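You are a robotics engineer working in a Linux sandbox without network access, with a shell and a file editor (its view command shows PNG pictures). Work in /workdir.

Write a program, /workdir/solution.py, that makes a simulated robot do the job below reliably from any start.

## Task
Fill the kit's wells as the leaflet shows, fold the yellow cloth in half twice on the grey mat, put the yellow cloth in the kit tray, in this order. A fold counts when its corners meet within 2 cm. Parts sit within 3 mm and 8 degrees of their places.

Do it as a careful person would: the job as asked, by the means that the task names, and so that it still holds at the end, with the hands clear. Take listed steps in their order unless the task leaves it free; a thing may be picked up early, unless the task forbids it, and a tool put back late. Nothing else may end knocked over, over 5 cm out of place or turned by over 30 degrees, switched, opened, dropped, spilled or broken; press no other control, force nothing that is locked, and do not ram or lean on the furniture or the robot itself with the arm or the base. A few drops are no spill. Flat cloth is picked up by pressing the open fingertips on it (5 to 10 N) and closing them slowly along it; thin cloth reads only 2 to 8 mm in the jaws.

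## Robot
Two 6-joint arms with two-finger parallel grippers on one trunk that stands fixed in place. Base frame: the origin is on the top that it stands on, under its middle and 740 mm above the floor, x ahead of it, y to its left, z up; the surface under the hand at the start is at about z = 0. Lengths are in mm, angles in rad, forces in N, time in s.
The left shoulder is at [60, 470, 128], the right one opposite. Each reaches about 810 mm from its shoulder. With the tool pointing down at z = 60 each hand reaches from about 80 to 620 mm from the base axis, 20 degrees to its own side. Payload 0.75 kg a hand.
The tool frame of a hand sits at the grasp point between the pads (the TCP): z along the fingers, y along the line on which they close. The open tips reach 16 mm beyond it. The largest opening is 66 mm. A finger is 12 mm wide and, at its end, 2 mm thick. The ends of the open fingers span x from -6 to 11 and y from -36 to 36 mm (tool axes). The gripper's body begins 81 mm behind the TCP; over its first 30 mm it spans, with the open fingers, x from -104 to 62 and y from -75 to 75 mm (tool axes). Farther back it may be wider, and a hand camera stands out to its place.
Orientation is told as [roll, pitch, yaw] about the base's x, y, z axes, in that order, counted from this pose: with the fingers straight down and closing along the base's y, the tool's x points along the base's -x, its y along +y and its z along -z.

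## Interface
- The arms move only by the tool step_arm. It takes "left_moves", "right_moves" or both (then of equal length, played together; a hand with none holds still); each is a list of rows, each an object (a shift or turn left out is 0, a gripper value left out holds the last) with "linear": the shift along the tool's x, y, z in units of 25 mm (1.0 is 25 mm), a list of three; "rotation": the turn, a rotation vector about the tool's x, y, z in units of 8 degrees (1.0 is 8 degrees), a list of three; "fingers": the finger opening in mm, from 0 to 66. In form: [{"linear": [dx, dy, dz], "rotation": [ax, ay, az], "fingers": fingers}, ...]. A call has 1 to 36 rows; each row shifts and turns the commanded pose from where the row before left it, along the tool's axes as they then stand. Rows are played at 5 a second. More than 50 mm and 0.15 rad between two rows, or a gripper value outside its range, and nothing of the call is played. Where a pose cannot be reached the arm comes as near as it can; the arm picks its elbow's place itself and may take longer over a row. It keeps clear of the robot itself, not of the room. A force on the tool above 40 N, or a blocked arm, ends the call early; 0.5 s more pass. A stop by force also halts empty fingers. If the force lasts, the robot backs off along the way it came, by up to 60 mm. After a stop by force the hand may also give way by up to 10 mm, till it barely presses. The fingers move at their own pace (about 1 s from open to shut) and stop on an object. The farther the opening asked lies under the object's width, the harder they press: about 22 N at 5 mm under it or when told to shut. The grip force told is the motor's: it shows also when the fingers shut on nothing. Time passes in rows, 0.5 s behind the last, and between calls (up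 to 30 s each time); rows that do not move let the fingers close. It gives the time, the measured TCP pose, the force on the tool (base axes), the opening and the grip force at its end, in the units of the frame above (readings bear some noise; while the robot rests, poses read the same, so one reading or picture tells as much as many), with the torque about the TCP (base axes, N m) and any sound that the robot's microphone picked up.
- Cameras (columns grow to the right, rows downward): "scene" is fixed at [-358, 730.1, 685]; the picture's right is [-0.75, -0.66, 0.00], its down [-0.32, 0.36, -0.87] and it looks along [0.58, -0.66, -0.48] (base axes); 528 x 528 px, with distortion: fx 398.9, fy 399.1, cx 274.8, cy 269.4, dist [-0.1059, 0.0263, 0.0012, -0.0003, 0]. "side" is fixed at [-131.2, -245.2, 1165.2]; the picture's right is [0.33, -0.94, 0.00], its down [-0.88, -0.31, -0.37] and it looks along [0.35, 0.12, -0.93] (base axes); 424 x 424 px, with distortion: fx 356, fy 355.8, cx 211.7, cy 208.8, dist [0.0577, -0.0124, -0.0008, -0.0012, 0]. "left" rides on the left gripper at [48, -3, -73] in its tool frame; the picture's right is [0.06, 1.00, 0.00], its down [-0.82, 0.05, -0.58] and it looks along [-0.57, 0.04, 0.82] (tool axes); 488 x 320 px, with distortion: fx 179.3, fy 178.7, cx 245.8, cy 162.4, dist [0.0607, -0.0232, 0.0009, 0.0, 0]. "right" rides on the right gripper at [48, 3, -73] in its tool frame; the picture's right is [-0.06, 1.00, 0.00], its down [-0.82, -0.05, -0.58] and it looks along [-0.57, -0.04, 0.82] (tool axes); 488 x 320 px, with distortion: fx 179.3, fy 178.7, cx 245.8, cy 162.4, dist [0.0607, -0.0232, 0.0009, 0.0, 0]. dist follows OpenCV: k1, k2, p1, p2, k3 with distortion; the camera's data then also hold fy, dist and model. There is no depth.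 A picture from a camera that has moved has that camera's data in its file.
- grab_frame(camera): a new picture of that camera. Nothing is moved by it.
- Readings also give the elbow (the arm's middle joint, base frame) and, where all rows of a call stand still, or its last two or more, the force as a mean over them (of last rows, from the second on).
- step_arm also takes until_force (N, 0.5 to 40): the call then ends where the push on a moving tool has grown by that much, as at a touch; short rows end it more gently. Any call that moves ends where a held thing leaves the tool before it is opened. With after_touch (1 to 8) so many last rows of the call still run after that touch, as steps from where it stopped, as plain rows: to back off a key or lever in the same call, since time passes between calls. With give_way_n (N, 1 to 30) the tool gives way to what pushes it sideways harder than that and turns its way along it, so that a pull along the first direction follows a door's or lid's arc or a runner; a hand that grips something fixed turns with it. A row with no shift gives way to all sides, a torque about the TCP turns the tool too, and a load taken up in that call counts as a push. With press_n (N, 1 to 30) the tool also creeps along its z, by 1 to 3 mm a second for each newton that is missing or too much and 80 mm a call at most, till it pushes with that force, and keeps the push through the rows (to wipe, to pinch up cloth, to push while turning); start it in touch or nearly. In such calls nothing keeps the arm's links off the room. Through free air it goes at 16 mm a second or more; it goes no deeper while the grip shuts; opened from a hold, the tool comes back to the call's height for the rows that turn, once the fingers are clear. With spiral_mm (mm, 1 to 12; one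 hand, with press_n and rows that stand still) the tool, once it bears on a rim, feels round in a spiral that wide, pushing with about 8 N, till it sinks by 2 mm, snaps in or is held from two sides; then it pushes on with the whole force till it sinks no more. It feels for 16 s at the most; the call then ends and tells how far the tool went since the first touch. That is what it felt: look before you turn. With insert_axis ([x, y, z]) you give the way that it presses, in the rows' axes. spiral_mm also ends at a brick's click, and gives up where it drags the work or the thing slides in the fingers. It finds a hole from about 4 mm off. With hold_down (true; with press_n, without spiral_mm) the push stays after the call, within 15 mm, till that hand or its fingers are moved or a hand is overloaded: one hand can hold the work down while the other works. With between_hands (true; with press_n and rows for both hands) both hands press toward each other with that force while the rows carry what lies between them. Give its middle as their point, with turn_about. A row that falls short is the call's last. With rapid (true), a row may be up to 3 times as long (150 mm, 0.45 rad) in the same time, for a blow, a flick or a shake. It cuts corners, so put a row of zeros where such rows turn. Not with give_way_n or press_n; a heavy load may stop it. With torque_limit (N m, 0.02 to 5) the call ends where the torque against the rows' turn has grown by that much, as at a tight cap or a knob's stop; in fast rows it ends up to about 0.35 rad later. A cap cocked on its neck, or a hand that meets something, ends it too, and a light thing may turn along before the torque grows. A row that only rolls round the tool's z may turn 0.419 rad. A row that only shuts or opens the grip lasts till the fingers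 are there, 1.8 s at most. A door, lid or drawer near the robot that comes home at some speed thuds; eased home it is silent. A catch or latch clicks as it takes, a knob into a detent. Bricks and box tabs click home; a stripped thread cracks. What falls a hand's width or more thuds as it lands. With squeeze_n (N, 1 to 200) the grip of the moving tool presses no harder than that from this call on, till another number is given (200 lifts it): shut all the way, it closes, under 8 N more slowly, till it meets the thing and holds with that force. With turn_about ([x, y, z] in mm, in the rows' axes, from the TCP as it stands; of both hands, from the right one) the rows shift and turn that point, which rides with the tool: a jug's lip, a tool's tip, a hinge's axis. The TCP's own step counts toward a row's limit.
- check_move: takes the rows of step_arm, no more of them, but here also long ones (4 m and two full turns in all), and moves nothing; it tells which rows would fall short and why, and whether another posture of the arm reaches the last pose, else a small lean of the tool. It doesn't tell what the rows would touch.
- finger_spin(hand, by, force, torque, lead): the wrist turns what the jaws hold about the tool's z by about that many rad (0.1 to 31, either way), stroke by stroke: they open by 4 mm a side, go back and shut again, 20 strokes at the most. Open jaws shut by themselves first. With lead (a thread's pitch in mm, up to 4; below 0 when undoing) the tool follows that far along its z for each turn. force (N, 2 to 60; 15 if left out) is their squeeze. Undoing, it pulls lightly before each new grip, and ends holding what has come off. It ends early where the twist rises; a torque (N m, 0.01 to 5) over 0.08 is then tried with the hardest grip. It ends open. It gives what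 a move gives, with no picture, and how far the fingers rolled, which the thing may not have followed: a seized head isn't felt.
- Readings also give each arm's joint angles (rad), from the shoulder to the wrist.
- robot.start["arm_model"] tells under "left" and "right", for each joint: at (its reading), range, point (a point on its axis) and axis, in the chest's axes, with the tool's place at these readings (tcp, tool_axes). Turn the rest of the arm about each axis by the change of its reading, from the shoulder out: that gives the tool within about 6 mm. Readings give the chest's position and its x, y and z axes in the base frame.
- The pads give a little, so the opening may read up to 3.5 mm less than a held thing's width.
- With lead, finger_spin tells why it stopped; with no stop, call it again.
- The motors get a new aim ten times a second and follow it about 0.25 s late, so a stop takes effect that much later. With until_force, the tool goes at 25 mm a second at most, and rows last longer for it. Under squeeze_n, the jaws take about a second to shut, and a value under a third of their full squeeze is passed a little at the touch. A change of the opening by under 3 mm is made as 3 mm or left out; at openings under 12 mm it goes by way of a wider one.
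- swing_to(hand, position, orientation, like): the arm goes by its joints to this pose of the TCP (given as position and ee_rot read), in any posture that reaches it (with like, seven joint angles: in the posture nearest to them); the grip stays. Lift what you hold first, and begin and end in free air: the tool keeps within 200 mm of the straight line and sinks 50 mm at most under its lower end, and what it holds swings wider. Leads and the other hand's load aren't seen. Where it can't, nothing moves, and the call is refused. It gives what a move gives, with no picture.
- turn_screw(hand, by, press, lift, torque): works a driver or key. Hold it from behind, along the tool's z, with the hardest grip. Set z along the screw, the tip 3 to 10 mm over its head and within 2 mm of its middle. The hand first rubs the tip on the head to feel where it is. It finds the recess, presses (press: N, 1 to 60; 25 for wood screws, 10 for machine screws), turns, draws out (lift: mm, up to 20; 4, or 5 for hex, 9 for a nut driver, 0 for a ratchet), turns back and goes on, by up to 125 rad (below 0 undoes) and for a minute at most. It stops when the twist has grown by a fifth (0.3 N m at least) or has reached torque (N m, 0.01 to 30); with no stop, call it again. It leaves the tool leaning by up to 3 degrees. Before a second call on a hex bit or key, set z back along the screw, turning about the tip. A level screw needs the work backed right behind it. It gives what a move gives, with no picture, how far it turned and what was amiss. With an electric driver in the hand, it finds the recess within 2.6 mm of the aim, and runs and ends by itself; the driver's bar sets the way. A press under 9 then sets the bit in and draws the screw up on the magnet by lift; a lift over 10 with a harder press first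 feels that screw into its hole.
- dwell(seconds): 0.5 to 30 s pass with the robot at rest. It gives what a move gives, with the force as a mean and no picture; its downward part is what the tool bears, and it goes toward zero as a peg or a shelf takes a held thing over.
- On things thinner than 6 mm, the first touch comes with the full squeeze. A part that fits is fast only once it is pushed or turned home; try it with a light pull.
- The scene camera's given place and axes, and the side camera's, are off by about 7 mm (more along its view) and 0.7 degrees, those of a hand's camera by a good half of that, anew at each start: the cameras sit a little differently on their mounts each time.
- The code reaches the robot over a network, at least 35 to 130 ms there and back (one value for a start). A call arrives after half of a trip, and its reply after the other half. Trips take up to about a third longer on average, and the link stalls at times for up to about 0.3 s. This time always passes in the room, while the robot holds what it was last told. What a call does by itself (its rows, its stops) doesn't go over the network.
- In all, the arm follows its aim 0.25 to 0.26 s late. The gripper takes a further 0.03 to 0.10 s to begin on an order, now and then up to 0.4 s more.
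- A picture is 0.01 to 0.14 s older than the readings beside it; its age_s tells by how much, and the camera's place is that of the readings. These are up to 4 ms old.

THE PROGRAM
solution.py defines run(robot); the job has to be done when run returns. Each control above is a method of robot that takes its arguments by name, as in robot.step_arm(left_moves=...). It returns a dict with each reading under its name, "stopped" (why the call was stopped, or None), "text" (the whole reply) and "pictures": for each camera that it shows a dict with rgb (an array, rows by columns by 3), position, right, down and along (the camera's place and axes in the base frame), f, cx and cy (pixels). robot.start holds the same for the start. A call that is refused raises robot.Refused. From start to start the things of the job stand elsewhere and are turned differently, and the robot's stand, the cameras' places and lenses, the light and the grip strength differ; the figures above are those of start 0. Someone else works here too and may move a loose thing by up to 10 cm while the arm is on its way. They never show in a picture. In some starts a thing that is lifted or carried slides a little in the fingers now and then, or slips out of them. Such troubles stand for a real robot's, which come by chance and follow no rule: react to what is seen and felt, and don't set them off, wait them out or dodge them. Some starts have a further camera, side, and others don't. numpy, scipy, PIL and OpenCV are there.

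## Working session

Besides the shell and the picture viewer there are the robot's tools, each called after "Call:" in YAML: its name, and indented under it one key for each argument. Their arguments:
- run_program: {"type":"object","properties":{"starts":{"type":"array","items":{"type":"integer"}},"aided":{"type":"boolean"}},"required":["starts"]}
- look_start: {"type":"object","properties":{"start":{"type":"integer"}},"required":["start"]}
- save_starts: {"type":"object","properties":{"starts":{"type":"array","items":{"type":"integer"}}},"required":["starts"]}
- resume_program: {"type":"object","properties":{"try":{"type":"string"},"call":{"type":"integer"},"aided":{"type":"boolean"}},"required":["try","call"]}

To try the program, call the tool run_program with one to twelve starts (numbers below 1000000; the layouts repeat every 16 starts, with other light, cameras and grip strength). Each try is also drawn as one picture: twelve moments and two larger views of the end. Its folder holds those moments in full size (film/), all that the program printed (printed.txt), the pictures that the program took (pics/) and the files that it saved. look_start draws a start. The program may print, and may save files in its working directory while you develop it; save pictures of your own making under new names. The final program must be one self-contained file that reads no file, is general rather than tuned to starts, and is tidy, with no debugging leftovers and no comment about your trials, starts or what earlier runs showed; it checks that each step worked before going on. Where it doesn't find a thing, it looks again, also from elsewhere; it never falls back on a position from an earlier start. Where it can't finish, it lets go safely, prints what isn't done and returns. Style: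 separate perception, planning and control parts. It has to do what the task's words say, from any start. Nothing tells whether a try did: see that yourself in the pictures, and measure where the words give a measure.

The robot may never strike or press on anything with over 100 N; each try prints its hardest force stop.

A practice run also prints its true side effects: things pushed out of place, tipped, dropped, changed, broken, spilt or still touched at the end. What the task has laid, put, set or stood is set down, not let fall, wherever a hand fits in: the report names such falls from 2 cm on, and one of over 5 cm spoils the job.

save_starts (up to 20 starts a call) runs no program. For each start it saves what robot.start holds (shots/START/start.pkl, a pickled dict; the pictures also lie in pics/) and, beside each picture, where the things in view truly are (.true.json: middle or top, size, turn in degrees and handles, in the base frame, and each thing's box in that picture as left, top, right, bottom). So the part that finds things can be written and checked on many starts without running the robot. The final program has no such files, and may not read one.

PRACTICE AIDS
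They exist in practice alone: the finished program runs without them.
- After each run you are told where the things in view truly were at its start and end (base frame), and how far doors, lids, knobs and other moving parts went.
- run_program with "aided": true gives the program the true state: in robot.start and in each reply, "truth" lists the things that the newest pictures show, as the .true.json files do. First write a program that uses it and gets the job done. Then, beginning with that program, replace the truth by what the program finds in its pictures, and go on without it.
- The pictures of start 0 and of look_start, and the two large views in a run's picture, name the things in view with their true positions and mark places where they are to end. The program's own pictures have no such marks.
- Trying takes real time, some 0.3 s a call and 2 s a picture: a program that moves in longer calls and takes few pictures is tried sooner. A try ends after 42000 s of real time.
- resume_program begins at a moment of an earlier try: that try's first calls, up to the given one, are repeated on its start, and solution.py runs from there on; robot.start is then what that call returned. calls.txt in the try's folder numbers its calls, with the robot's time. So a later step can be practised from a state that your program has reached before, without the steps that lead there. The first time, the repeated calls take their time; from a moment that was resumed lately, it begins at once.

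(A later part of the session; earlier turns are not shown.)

```bash
cd /workdir && cat src/55_cloth_plans.py
```

```text
# ======================================================================================
# Planning: sweeps with the cloth
# ======================================================================================

# How a hand may lean: about the line on which its fingers close, and toward the inner finger.
PINCH_LEANS = grid([0, -7, 7, -14, 14, -21, 21, -28, 28], [0]) * DEG
FREE_LEANS = np.r_[grid([0, -7, 7, -14, 14, -21, 21, -28, 28, -38, 38, -50, 50], [0]), grid([0, -14, 14, -28, 28, -42, 42], [-18, 18]),
                   grid([0, -20, 20, -38, 38], [-38, 38])] * DEG
HOVER = 90.0
RELEASE_GAP, DRAW_OFF = 13.0, 24.0
IMPOSSIBLE = -500


class P_:
    gap = 40
    height = 6
    gap1, inset1, offset1, height1 = 44, 20, 2.5, 7
    gap2, inset2, offset2, height2, press2 = 54, 18, 5, 9, 7
    stow_in, stow_out, stow_roll, stow_press, stow_height, stow_lift = 34, 8, 4, 5, 10, 58
    unroll, slant = 60, 0
    rounds = 12


@dataclass
class Stop:
    """A place that the fingertips pass and the way from them in which the inner finger lies.

    The hand may turn from that way by play.  If a slant is given, the fingers point inward by just that angle.
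    """
    point: np.ndarray
    inner: np.ndarray
    play: float = 0.0
    slant: float = None


@dataclass
class Sweep:
    """The tool poses of one hand from its pinch to its release; side is that of the inner finger along the tool's y."""
    poses: list
    surfaces: list
    side: int
    gap: float
    merit: float


def rate(room, ease=1.0):
    """What it costs to have this little room round an arm, and this little ease in its joints."""
    return room - 16 + 30 * np.minimum(ease - 0.3, 0) - 1e3 * ((room < 2) | (ease < 0.04))


class Choices:
    """All ways in which a hand can stand at each of its stops, and how good they are by room and reach."""

    def __init__(self, arm, scene, stops, gap, side):
        self.side, self.gap, self.stages = side, gap, []
        for stop in stops:
            body = tips = hand_points(gap if stop is stops[0] else 8)
            if stop is stops[-1] and self.stages:
                body = np.r_[body, hand_points(RELEASE_GAP + 5)[::2] - side * DRAW_OFF * Y]
            leans = FREE_LEANS if self.stages and stop.slant is None else PINCH_LEANS - [0, stop.slant or 0]
            stances = np.array([(*lean, turn) for lean in leans for turn in {0, -stop.play, stop.play}])
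            yaw = bearing(side * stop.inner) - np.pi / 2
            poses = [tool_pose(stop.point, yaw + turn, pitch, -side * toward) * Pose(-TIP) for pitch, toward, turn in stances]
            poses = [pose.shifted(max(0.1 - pose(tips)[:, 2].min(), 0) * Z) for pose in poses]
            joints = np.array([arm.joints(pose) for pose in poses])
            ease = np.array([arm.margin(q) for q in joints])
            kept = np.flatnonzero(ease >= min(0.04, ease.max()))
            poses, surfaces = [poses[index] for index in kept], np.float32([arm.surfaces(q, body) for q in joints[kept]])
            merit = rate(self.room(scene, surfaces), ease[kept]) - 5 * norm(stances[kept] * [1, 1.5, 3])
            if not self.stages:
                above = [arm.joints(pose.shifted(HOVER * Z)) for pose in poses]
                merit += rate(self.room(scene, np.array([arm.surfaces(q, body) for q in above])), np.array([arm.margin(q) for q in above])) / 2
                merit -= 20 * stances[kept, 0] ** 2
            good = np.argsort(-merit)[:40]
            self.stages.append(([poses[index] for index in good], joints[kept][good], surfaces[good], merit[good], stances[kept, 0][good]))

    @staticmethod
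    def room(scene, surfaces):
        return room_for(scene, np.maximum(surfaces[:, 0], [-np.inf, -np.inf, 0]))

    def best(self, stiffness, others=None):
        """The best sweep, if twisting the cloth costs stiffness and the other arm has these surfaces at the stops."""
        totals, trails, last = np.zeros(1), [[]], None
        for index, (_, joints, surfaces, merit, pitches) in enumerate(self.stages):
            if others is not None:
                merit = merit + rate(room_beside(others[index], surfaces))
            table = totals[:, None] + merit
            if last is not None:
                steps = abs(last[0][:, None] - joints)[..., 3:].max(-1)
                table = table - 6 * steps - 1e3 * (steps > 2.6) - stiffness * abs(last[1][:, None] - pitches)
            totals, trails, last = table.max(0), [trails[before] + [choice] for choice, before in enumerate(table.argmax(0))], (joints, pitches)
        chosen = list(zip(self.stages, trails[totals.argmax()]))
        return Sweep([stage[0][choice] for stage, choice in chosen], [stage[2][choice] for stage, choice in chosen],
                     self.side, self.gap, totals.max())


def merit_of(sweeps):
    return sum(sweep.merit for sweep in sweeps.values())


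def best_sweeps(arms, scene, stops, gap, stiffness):
    """The best way to take one hand, or both together, through their stops, leaning as room and reach need."""
    choices = {name: [Choices(arms[name], scene, own, gap, side) for side in (1, -1)] for name, own in stops.items()}

    def best(name, others=None):
        return max((choice.best(stiffness, others) for choice in choices[name]), key=lambda sweep: sweep.merit)

    alone = {name: best(name) for name in stops}
    if len(stops) == 1 or merit_of(alone) < IMPOSSIBLE:
        return alone
    plans = []
    for first, second in itertools.permutations(stops):
        plan = {first: best(first, [[stop.point + np.outer(np.arange(0, 240, 20), Z)] * 2 for stop in stops[second]])}
        for name, other in ((second, first), (first, second), (second, first)):
            plan[name] = best(name, plan[other].surfaces)
        plans.append(plan)
    return max(plans, key=merit_of)


def is_clear_between(arms, scene, sweeps):
    """Whether there is room and reach on the legs from stop to stop too."""
    paths = joint_paths(arms, {name: sweep.poses for name, sweep in sweeps.items()}, 200)
    surfaces = {name: np.array([arms[name].surfaces(q, hand_points(8)) for q in path]) for name, path in paths.items()}
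    if len(sweeps) == 2 and min(room_beside(*pair) for pair in zip(*surfaces.values())) <= 0:
        return False
    return all(Choices.room(scene, surfaces[name]).min() > 0 and min(map(arms[name].margin, path)) > -0.1 for name, path in paths.items())


def plan_sweeps(arms, scene, stops, gap, stiffness=0.0):
    """The sweeps through the stops; None if there is no room or reach for them."""
    for part in ({name: own[:1] for name, own in stops.items()}, stops):
        sweeps = best_sweeps(arms, scene, part, gap, stiffness)
        if merit_of(sweeps) < IMPOSSIBLE:
            return None
    if not is_clear_between(arms, scene, sweeps):
        LOG("not clear between")
        return None
    return sweeps


# ======================================================================================
# Planning: spreading the cloth
# ======================================================================================

def turning(start, end, share):
    return heading(bearing(start) + share * wrap(bearing(end) - bearing(start)))


def place_for_square(scene):
    """Where on the mat the cloth can be spread, with room for the hands beyond its far edge."""
    far_edge = grid([132], np.linspace(-170, 170, 12), [5])
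    squares = [placed(x, 165, 0) for x in range(255, 210, -5)]
    return next((square for square in squares if room_for(scene, square(far_edge)) > 10), squares[-1])


def drag_stops(pinch, goal):
    """Stops that draw the cloth over the table by one corner, and come back a little so that the corner is laid out."""
    back = unit(pinch.point - goal)
    inner = heading(bearing(back) + np.clip(wrap(bearing(pinch.inner) - bearing(back)), -30 * DEG, 30 * DEG))
    return [pinch, Stop(pinch.point - 15 * back + 35 * Z, pinch.inner), Stop((pinch.point + goal) / 2 + 35 * Z, inner, 15 * DEG),
            Stop(goal - 10 * back + 35 * Z, inner), Stop(goal + 25 * back + P_.height * Z, inner)]


def drag_options(outline, scene, square):
    """Corners and goals to draw them to, those first that open the cloth most and bring its far side within reach."""
    goals = square(grid([-155, -90, -20, 50, 105, 130, 155], [-190, -140, 130, 160, 190], [0]))
    options = []
    for corner, goal in itertools.product(outline.corners(), goals[(abs(scene.mat.inverse()(goals)) < MAT_HALF + [-70, -20, 1]).all(1)]):
        way, length = unit(goal - corner.tip), norm(goal - corner.tip)
        trail = np.linspace(corner.tip, goal, 12)[:, None] + np.linspace(70, 15, 12)[:, None, None] * np.array([[-1], [0], [1]]) * np.cross(Z, way)
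        if length > 60 and room_for(scene, trail.reshape(-1, 3) + 15 * Z) > 0:
            drawn_out = min(((goal - outline.points) @ way).max(), 400) / 400
            farthest = square.inverse()(goal + CLOTH_SIDE * heading(bearing(way) + np.array([-142, 142]) * DEG))[:, 0].max()
            options.append((corner.merit + 0.6 * way @ unit(corner.tip - outline.centre) - 0.4 * way @ corner.inward + 2 * drawn_out
                            + 0.8 * way @ square.R[:, 0] - abs(farthest - 100) / 150, corner, goal))
    return [option[1:] for option in sorted(options, key=lambda option: -option[0])]


def edge_options(outline, creased):
    """Pairs of corners to lift the cloth by, anticlockwise, those first that are likeliest to be the ends of one of its edges.

    Each comes with whether that is sure, which it isn't near the creased places.
    """
    corners, options = outline.corners(), []
    merits = {corner: corner.merit * all(norm((corner.tip - place)[:2]) > 70 for place in creased) for corner in corners}
    for first, second in itertools.permutations(corners, 2):
        edge, way = outline.edge(first, second), unit(second.tip - first.tip)
        if len(edge) <= len(outline.points) / 2 and 225 < norm(second.tip - first.tip) < 345:
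            passed = max([c.merit for c in corners if 0 < (c.place - first.place) % len(outline.points) < len(edge) + 30], default=0)
            bow = abs(np.cross(edge - first.tip, way)[:, 2]).max()
            straight, whole = np.exp(-(bow / 30) ** 2), np.exp(-((norm(np.diff(edge, axis=0)).sum() - CLOTH_SIDE) / 30) ** 2)
            sure = min(merits[first], merits[second]) > 0.15 and bow < 24 and whole > 0.5
            options.append((merits[first] + merits[second] + straight + whole - 0.5 * passed + sure * (3 + way[1]), first, second, sure))
    return [option[1:] for option in sorted(options, key=lambda option: -option[0])]


def spread_stops(pinches, square, way):
    """Stops that lift the cloth till it hangs from both hands, and lay it out along the square's x (way 1) or against it (-1).

    The held edge ends tucked in.  Against x there is room only for the part that touches down first.
    """
    ends = np.array([pinches[name].point for name in ("right", "left")])
    across, half, stops = unit(ends[1] - ends[0]), norm(ends[1] - ends[0]) / 2, {}
    inner = np.sign(pinches["left"].inner @ np.cross(across, Z)) * square.R[:, 0]
    path = ([(-175, 300), (-160, 240), (-10, 105), (63, 25), (103, P_.height)] if way > 0 else
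            [(125, 300), (118, 238), (75, 222), (-35, 105), (-95, 14)])
    for name, side in (("right", -1), ("left", 1)):
        pinch, shift = pinches[name], -10 * (way < 0)
        halfway = (ends.mean(0) + square([path[0][0], shift, 0])) / 2 + side * (half - 3) * turning(across, square.R[:, 1], 0.5)
        stops[name] = [pinch, Stop(pinch.point - side * 3 * across + 70 * Z, pinch.inner, 20 * DEG),
                       Stop(halfway + 220 * Z, turning(pinch.inner, inner, 0.5), 20 * DEG)]
        stops[name] += [Stop(square([x, side * half + shift, z]), inner) for x, z in path]
    return stops


def plan_spread(arms, scene, outline, square, first, second, sure):
    """The sweeps that spread the cloth by a pair of corners, and whether it should then lie flat; None if there are none."""
    inner = np.cross(Z, unit(second.tip - first.tip))
    points = [outline.foothold(corner.tip, inner, P_.gap) for corner in (first, second)]
    if any(point is None for point in points) or norm(points[0] - points[1]) < 190:
        return None
    for way, names in ((1 if sure else -1, ("right", "left")), (-1, ("left", "right"))):
        pinches = {name: Stop(point, inner) for name, point in zip(names, points)}
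        sweeps = unit(pinches["left"].point - pinches["right"].point) @ square.R[:, 1] > -0.2 and plan_sweeps(
            arms, scene, spread_stops(pinches, square, way), P_.gap)
        if sweeps:
            LOG("SPREAD", way, sure, round(merit_of(sweeps)), names, [(c.tip[:2], WHICH(c)) for c in (first, second)])
            return "spread" if way > 0 else "shake", sweeps
    return None


def plan_slide(arms, scene, outline, square, first, second):
    """The sweep with which a fingertip draws one end of an edge toward where both hands can lift that edge; None if there is none."""
    tips = np.array([first.tip, second.tip])
    goals = min(square([[(85, -147, 0), (85, 147, 0)], [(-125, 137, 0), (-125, -157, 0)]]), key=lambda goals: norm(goals - tips).sum())
    inner, chord = np.cross(Z, unit(tips[1] - tips[0])), norm(tips[1] - tips[0])
    for end in np.argsort(-norm(goals - tips) * np.where(goals[:, 1] < square.p[1], 3, 1)):
        tip, other = tips[end], tips[1 - end]
        shift = other + max(chord, norm(goals[end] - other)) * unit(goals[end] - other) - tip
        point = tip + 64 * inner + 30 * unit(other - tip)
        if norm(shift) > 20 and outline.at(outline.mask, point):
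            shift *= min(140 / norm(shift), 1)
            for name, yaw in itertools.product(arms, (0, np.pi / 2)):
                sweeps = plan_sweeps(arms, scene, {name: [Stop(place, heading(yaw)) for place in (point, point + shift)]}, 0, 20)
                if sweeps:
                    LOG("SLIDE", name, tip, shift, WHICH((first, second)[end]))
                    return "slide", sweeps
    return None


def plan_unroll(arms, scene, outline):
    """The sweep with which fingertips draw the spread cloth back by its near edge, so that the tuck in the far one rolls out."""
    edge, _ = line_across(*outline.quad(X)[[0, 3]])
    for shift in grid([-P_.unroll, -45], [0, 20, 40, 60], [0]) @ edge.R.T:
        border = outline.points[::10] + shift
        if room_for(scene, border + 3 * Z) > 4 and (abs(scene.mat.inverse()(border)) <= MAT_HALF + 1).all():
            sweeps = plan_sweeps(arms, scene, {"left": [Stop(edge(25 * X) + step, edge.R[:, 1]) for step in (0, shift)]}, 60, 20)
            if sweeps:
                LOG("UNROLL", shift)
                return "unroll", sweeps
    return None


def opening_moves(arms, scene, outline, square, creased, made):
    """Ways to open the cloth further after the kinds of move already made, the best first: each as its kind and its sweeps."""
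    if (made[-1:] == ["spread"] or made[-2:] == ["spread", "unroll"]) and outline.is_spread():
        yield from filter(None, [plan_unroll(arms, scene, outline)])
    edges = edge_options(outline, creased)[:5] if outline.area > 0.4 * CLOTH_SIDE ** 2 else []
    for sure in (True, False):
        pairs = [edge[:2] for edge in edges if edge[2] == sure]
        yield from filter(None, (plan_spread(arms, scene, outline, square, *pair, sure) for pair in pairs))
        yield from filter(None, (plan_slide(arms, scene, outline, square, *pair) for pair in pairs if sure and made[-3:] != 3 * ["slide"]))
    for corner, goal in drag_options(outline, scene, square)[:60]:
        point = outline.foothold(corner.tip, corner.inward, P_.gap)
        for name in arms if point is not None else ():
            sweeps = plan_sweeps(arms, scene, {name: drag_stops(Stop(point, corner.inward, 15 * DEG), goal)}, P_.gap)
            if sweeps:
                LOG("DRAG", name, corner.tip, goal, WHICH(corner))
                yield "drag", sweeps


# ======================================================================================
# Planning: folding the cloth
# ======================================================================================

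def laying_stops(line, spots, hang, laid, height):
    """Stops that pinch the cloth at spots along a frame's y, lift it till it hangs, and lay it down behind another frame.

    Its free end brushes the table in passing and so trails flat, and the rest comes down drawn tight.
    """
    stops = {}
    for name, y in spots.items():
        slack, back = y - np.sign(y), -laid.R[:, 0]
        sweep = laid([(-hang - 45, slack, hang + 22), (-hang - 22, slack, hang), (-hang + 20, slack, hang - 14)])
        stops[name] = ([Stop(line(y * Y), -line.R[:, 0]), Stop(line([0, slack, hang + 20]), -line.R[:, 0])]
                       + [Stop(point, back) for point in sweep]
                       + [Stop(point, back, slant=P_.slant * DEG) for point in laid([(-22, slack, 26), (0, slack, height)])])
    return stops


def line_across(start, end):
    """A frame midway between two points with its y toward the second, and half their distance."""
    return placed(*(start + end)[:2] / 2, bearing(np.cross(end - start, Z))), norm(end - start) / 2


def first_plan(arms, scene, options, gap):
    """The sweeps for the first of some sets of stops that has any."""
    sweeps = next(filter(None, (plan_sweeps(arms, scene, stops, gap, 20) for stops in options)), None)
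    LOG("PLAN", sweeps and (round(merit_of(sweeps)), {n: (s.poses[-1](TIP), np.round(s.poses[0].R[:, 2] * 100), np.round(s.poses[-1].R[:, 2] * 100)) for n, s in sweeps.items()}))
    return sweeps


def plan_first_fold(arms, scene, outline):
    """The sweeps that pinch the flat cloth at both ends of its middle line, so that its halves hang together, and lay it down so."""
    tips = outline.quad(X)
    line, half = line_across(*tips[[0, 3]] + (148 - P_.offset1) * unit(tips[[1, 2]] - tips[[0, 3]]))
    spots = {"right": P_.inset1 - half, "left": half - P_.inset1}
    places = [placed(x, y, 0) for x in (275, 290, 305) for y in (80, 95)]
    return first_plan(arms, scene, (laying_stops(line, spots, 155 - P_.gap1 / 2, laid, P_.height1) for laid in places), P_.gap1)


def gate_of(scene):
    """A frame in the gap between the mast and the nearest part in its well, with its x on the way into the tray's bay."""
    part = min(PARTS, key=lambda part: norm(scene.tray(part.well.p)))
    well = at_height(scene.tray(part.well.p), 0)
    return line_across(ROBOT_FOOTPRINTS[0][2] * unit(well), well - part.radius * unit(well))[0]


def plan_second_fold(arms, scene, outline, places=None):
    """The sweeps that pinch both layers of the strip at the ends of its middle line, and lay it down facing the gate."""
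    tips = outline.quad(-Y)
    sides = tips[[1, 2]] - tips[[0, 3]]
    line, half = line_across(*tips[[0, 3]] + sides / 2 - P_.offset2 * unit(sides))
    spots = {"right": half - P_.inset2, "left": P_.inset2 - half}
    places = places or [gate_of(scene) * placed(-back, aside, turn * DEG) for back, aside, turn in ((110, 10, -15), (110, 20, -30), (130, 20, -30), (120, 30, -45))]
    return first_plan(arms, scene, (laying_stops(line, spots, 155 - P_.gap2 / 2, laid, P_.height2) for laid in places), P_.gap2)


def plan_stow(arms, scene, outline):
    """The sweep that takes the folded cloth by its thick edge and draws it low over the rim into the tray's bay, so that it never hangs."""
    gate = gate_of(scene)
    edge, _ = line_across(*outline.quad(gate.R[:, 0])[1:3])
    pinch = Stop(edge((P_.stow_out - P_.stow_in) / 2 * X), -edge.R[:, 0], slant=P_.stow_roll * DEG)
    stops = [pinch, Stop(pinch.point + edge.R @ [5, 0, 25], pinch.inner)]
    stops += [Stop(gate([x, 0, z]), -gate.R[:, 0]) for x, z in ((-25, P_.stow_lift - 5), (40, P_.stow_lift))]
    stops += [Stop(scene.tray(point), scene.tray.R @ heading(turn * DEG), slant=slant) for point, turn, slant in
              (((-42, 55, P_.stow_lift), 75, None), ((-38, -10, 48), 90, None), ((-34, -42, 30), 90, 0), ((-32, -62, TRAY_FLOOR + P_.stow_height), 90, 0))]
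    return first_plan(arms, scene, [{"right": stops}], P_.stow_in + P_.stow_out)


def cloth_lookouts(arm, spot, spread):
    """Tool poses from which a hand's camera sees the table round a spot, strip by strip, from as nearly above as it can."""
    toward = np.sign(arm.shoulder[1])
    poses = []
    for x, y in np.array([(-0.45, 0.95), (0.45, 0.3), (-0.45, -0.3), (0.45, -0.95)]) * [spread, toward * spread]:
        target = at_height(spot, 0) + [x, y, 0]
        options = (gaze(arm, target + [0, toward * 70, height] + back * unit((arm.shoulder - target) * [1, 1, 0]), target, -toward * 90 * DEG)
                   for back in (0, 40, -40, 80, -80, 120, 170, 230, 300) for height in (330, 290))
        poses += itertools.islice((pose for pose in options if arm.margin(arm.joints(pose)) > 0.06), 1)
    return poses


def gaze(arm, eye, spot, yaw):
    """A tool pose with the camera at eye that has a spot in the part of its picture that the fingers leave free."""
    level = tool_pose([0, 0, 0], yaw).R
    sight, wanted = level @ unit([-0.25, 0, 1]), unit(spot - eye)
    R = rotation(unit(np.cross(sight, wanted)) * np.arccos(sight @ wanted)) @ level
    return Pose(eye - R @ arm.mount.p, R)
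```

```bash
cd /workdir && cat src/84_cloth.py src/80_job.py
```

```text
# ======================================================================================
# The job: the cloth
# ======================================================================================

PARKS = {"left": tool_pose([300, 400, 230], -60 * DEG), "right": tool_pose([260, -330, 230], 45 * DEG)}


class Grips:
    """The hands as they pinch, carry and release the cloth."""

    def __init__(self, driver, scene):
        self.driver, self.scene, self.hands = driver, scene, driver.hands

    def park(self, name):
        if norm(self.hands[name].goal.p - PARKS[name].p) > 30:
            self.driver.swing(self.scene, name, PARKS[name], FULL_GAP)

    def approach(self, sweeps, outline):
        """Brings the hands above their pinches; tells if the cloth still lies there."""
        if "right" not in sweeps:
            self.park("right")
        elif norm((self.hands["left"].goal.p - sweeps["right"].poses[0].p)[:2]) < 300:
            self.park("left")
        for name in sorted(sweeps, reverse=True):
            self.driver.swing(self.scene, name, sweeps[name].poses[0].shifted(HOVER * Z), sweeps[name].gap)
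        return not any([outline.has_moved(self.driver.look(name)) for name in sweeps])

    def set_down(self, sweeps, tolerance, force):
        """Presses the fingertips on the cloth."""
        above = {name: sweep.poses[0].shifted(12 * Z) for name, sweep in sweeps.items()}
        self.driver.move({name: pose.shifted(20 * Z) for name, pose in above.items()}, speed=120)
        for name in sweeps:
            self.hands[name].accept()
        if self.driver.move(above, speed=50):
            raise Hindered("a hand met something")
        self.driver.settle(above, tolerance=tolerance, tries=4, upright=0)
        self.driver.press({name: sweep.poses[0] for name, sweep in sweeps.items()}, force)

    def pinch(self, sweeps, tolerance=2.0, keep=0, force=6):
        """Presses the open fingertips on the cloth and shuts them along it; gives the least thickness that a hand then holds."""
        self.set_down(sweeps, tolerance, force)
        touched = {name: sweep.poses[0].inverse()(self.hands[name].pose(TIP)) - TIP for name, sweep in sweeps.items()}
        self.driver.slide_fingers({name: keep * sweep.side for name, sweep in sweeps.items()}, 0)
        self.driver.relax()
        LOG("pinched", *[f"{name[0]} {touched[name] * [1, -sweep.side, -1]} {round(self.hands[name].force[2])}N gap {self.hands[name].gap}" for name, sweep in sweeps.items()])
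        return min(self.hands[name].gap for name in sweeps)

    def slide(self, sweeps):
        """Draws the cloth along under the fingertips."""
        self.set_down(sweeps, 3.0, 6)
        self.driver.move({name: sweep.poses[1] for name, sweep in sweeps.items()}, speed=50)
        LOG("slid", [(self.hands[name].pose(TIP), self.hands[name].force) for name in sweeps])
        self.driver.relax()
        self.lift(sweeps)

    def carry(self, sweeps, first, last=None, speed=110):
        """Takes the hands through some of their stops together, to the end even if the cloth slips from one."""
        routes = {name: sweep.poses[first:last] for name, sweep in sweeps.items()}
        for _ in range(4):
            if not self.driver.move(routes, speed):
                return
            passed = min(np.argmin([norm(pose.p - self.hands[name].pose.p) for pose in route]) for name, route in routes.items())
            routes = {name: route[passed:] for name, route in routes.items()}

    def land(self, sweeps):
        """Corrects the height at which the hands have come to rest."""
        self.driver.settle({name: sweep.poses[-1] for name, sweep in sweeps.items()}, tolerance=1.5, tries=2, upright=1)
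        LOG("landed", {name: (self.hands[name].pose(TIP) - sweep.poses[-1](TIP), self.hands[name].gap) for name, sweep in sweeps.items()})

    def lift(self, names):
        self.driver.move({name: self.hands[name].goal.shifted(70 * Z) for name in names}, speed=80)

    def open_out(self, sweeps):
        """Opens the outer fingers, so that the pinched ridges lie flat again."""
        self.driver.slide_fingers({name: sweep.side for name, sweep in sweeps.items()}, P_.gap + 4)
        self.lift(sweeps)

    def draw_off(self, sweeps):
        """Opens the hands a little and draws them on, so that the pinched ridge falls over as a fold."""
        self.driver.grip({name: self.hands[name].gap + RELEASE_GAP for name in sweeps})
        self.driver.move({name: self.hands[name].goal.shifted(3 * Z - DRAW_OFF * sweep.side * unit(sweep.poses[-1].R[:, 1] * [1, 1, 0]))
                          for name, sweep in sweeps.items()}, speed=60)
        self.lift(sweeps)


class Cloth:
    """Spreads and folds the cloth, and lays it in the tray."""

    def __init__(self, driver, scene, views):
        self.driver, self.scene, self.arms = driver, scene, driver.arms
        self.grips = Grips(driver, scene)
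        self.square, self.creased = place_for_square(scene), []
        self.outline = Outline(views, scene, scene.mat.p, 500, 4)

    def look(self, spot, spread, name="left"):
        """Finds the cloth's outline round a spot."""
        self.grips.park(OTHER[name])
        views = []
        for _ in range(3):
            for pose in cloth_lookouts(self.arms[name], spot, spread):
                self.driver.swing(self.scene, name, pose, FULL_GAP)
                views.append(self.driver.look(name))
            self.outline = Outline(views, self.scene, spot, 400, 2)
            if self.outline.sure.mean() > 0.97:
                break
            spot = self.outline.points[~self.outline.sure].mean(0)
        LOOKED(self, len(views))

    def take(self, sweeps, least=0.7, *manner):
        """Pinches the cloth; tells if all hands hold it at least so thick, and else leaves them clear of it."""
        if not (sweeps and self.grips.approach(sweeps, self.outline)):
            return False
        if self.grips.pinch(sweeps, *manner) > least:
            return True
        LOG("MISSED")
        self.driver.slide_fingers(dict.fromkeys(sweeps, 0), max(sweep.gap for sweep in sweeps.values()) + 4)
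        self.grips.lift(sweeps)
        return False

    def open_further(self, kind, sweeps):
        """Makes one of the opening moves; tells if it could."""
        if kind in ("slide", "unroll"):
            if not self.grips.approach(sweeps, self.outline):
                return False
            self.grips.slide(sweeps)
            return True
        if not self.take(sweeps):
            return False
        self.grips.carry(sweeps, 1, 4, speed=150)
        SNAP("open hang", self.square, tuple(sweeps))
        self.grips.carry(sweeps, 4)
        self.grips.land(sweeps)
        self.creased = [sweep.poses[-1](TIP) for sweep in sweeps.values() if kind != "drag"]
        (self.grips.draw_off if kind == "spread" else self.grips.open_out)(sweeps)
        return True

    def flatten(self):
        """Draws the cloth out by one corner, spreads it by two and rolls out its tuck; gives the first fold's sweeps once it lies flat."""
        failures, made = 0, []
        for _ in range(P_.rounds):
            sweeps = self.outline.is_flat() and plan_first_fold(self.arms, self.scene, self.outline)
            if sweeps:
                return sweeps
            moves = opening_moves(self.arms, self.scene, self.outline, self.square, self.creased, made)
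            kind, sweeps = next(itertools.islice(moves, failures // 2, None), (None, None))
            try:
                done = sweeps and self.open_further(kind, sweeps)
            except Hindered as reason:
                LOG("HINDERED", reason)
                self.driver.relax()
                self.grips.lift(sweeps)
                done = False
            failures, made = (0, made + [kind]) if done else (failures + 1, made)
            self.look(self.square.p - (55 if kind == "unroll" else 20) * X, 150)
        return None

    def lay(self, sweeps, tag, *manner):
        if not self.take(sweeps, *manner):
            return False
        SNAP(tag + " pinch", placed(0, 0, 0), ())
        self.grips.carry(sweeps, 1, -4, speed=100)
        SNAP(tag + " hang", placed(0, 0, 0), ())
        self.grips.carry(sweeps, -4, speed=100)
        self.grips.land(sweeps)
        SNAP(tag + " land", placed(0, 0, 0), ())
        self.grips.draw_off(sweeps)
        self.creased = []
        return True

    def look_behind(self, sweeps):
        """Finds the outline of the folded cloth where the sweeps have laid it."""
        end, way = (np.mean([sweep.poses[index](TIP) for sweep in sweeps.values()], 0) for index in (-1, -3))
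        self.look((end + way) / 2, 90 if len(sweeps) == 2 else 50, "right" if end[1] < -100 else "left")


# ======================================================================================
# The job
# ======================================================================================

# Poses from which the hands look the table over, high above all on it: x, y, z, yaw and pitch in degrees.
SURVEY = [{"left": (270, 300, 300, -30, 10), "right": (230, -270, 300, 0, 15)},
          {"left": (340, 330, 240, 10, 20), "right": (330, -400, 250, -10, 20)},
          {"left": (290, 260, 190, -50, -10), "right": (330, -330, 200, 55, 10)},
          {"left": (240, 230, 260, -90, 5), "right": (230, -290, 165, 90, 5)},
          {"left": (250, 240, 170, -150, 10), "right": (250, -170, 165, 115, 15)},
          {"left": (290, 200, 190, -115, -15), "right": (270, -100, 230, 60, 10)},
          {"left": (280, 70, 170, -95, -10), "right": (230, -230, 165, 30, 15)},
          {"left": (170, 70, 200, -60, -5), "right": (190, -300, 190, -15, -15)}]


def survey(driver):
    """Looks the table over with both hands and calibrates them; gives the scene and the views."""
    for name in driver.hands:
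        driver.synchronise(name)
    driver.move({name: Pose(at_height(hand.pose.p - 30 * X, max(hand.pose.p[2], 280)), hand.pose.R) for name, hand in driver.hands.items()},
                gaps=dict.fromkeys(driver.hands, FULL_GAP))
    views, mounts = [], {name: [] for name in driver.hands}
    for stop in SURVEY:
        driver.move({name: tool_pose(spot[:3], spot[3] * DEG, spot[4] * DEG) for name, spot in stop.items()}, rest=1)
        for name in stop:
            views.append(driver.look(name))
            mounts[name].append(driver.hands[name].read.inverse() * views[-1].read_pose)
    for name, arm in driver.arms.items():
        arm.mount = Pose(np.mean([m.p for m in mounts[name]], 0), Rotation.from_matrix([m.R for m in mounts[name]]).mean().as_matrix())
    for view in views:
        arm = driver.arms[view.hand]
        view.joints = arm.read_joints(view.read_pose * arm.mount.inverse())
    return calibrate(driver.arms, views), views
```

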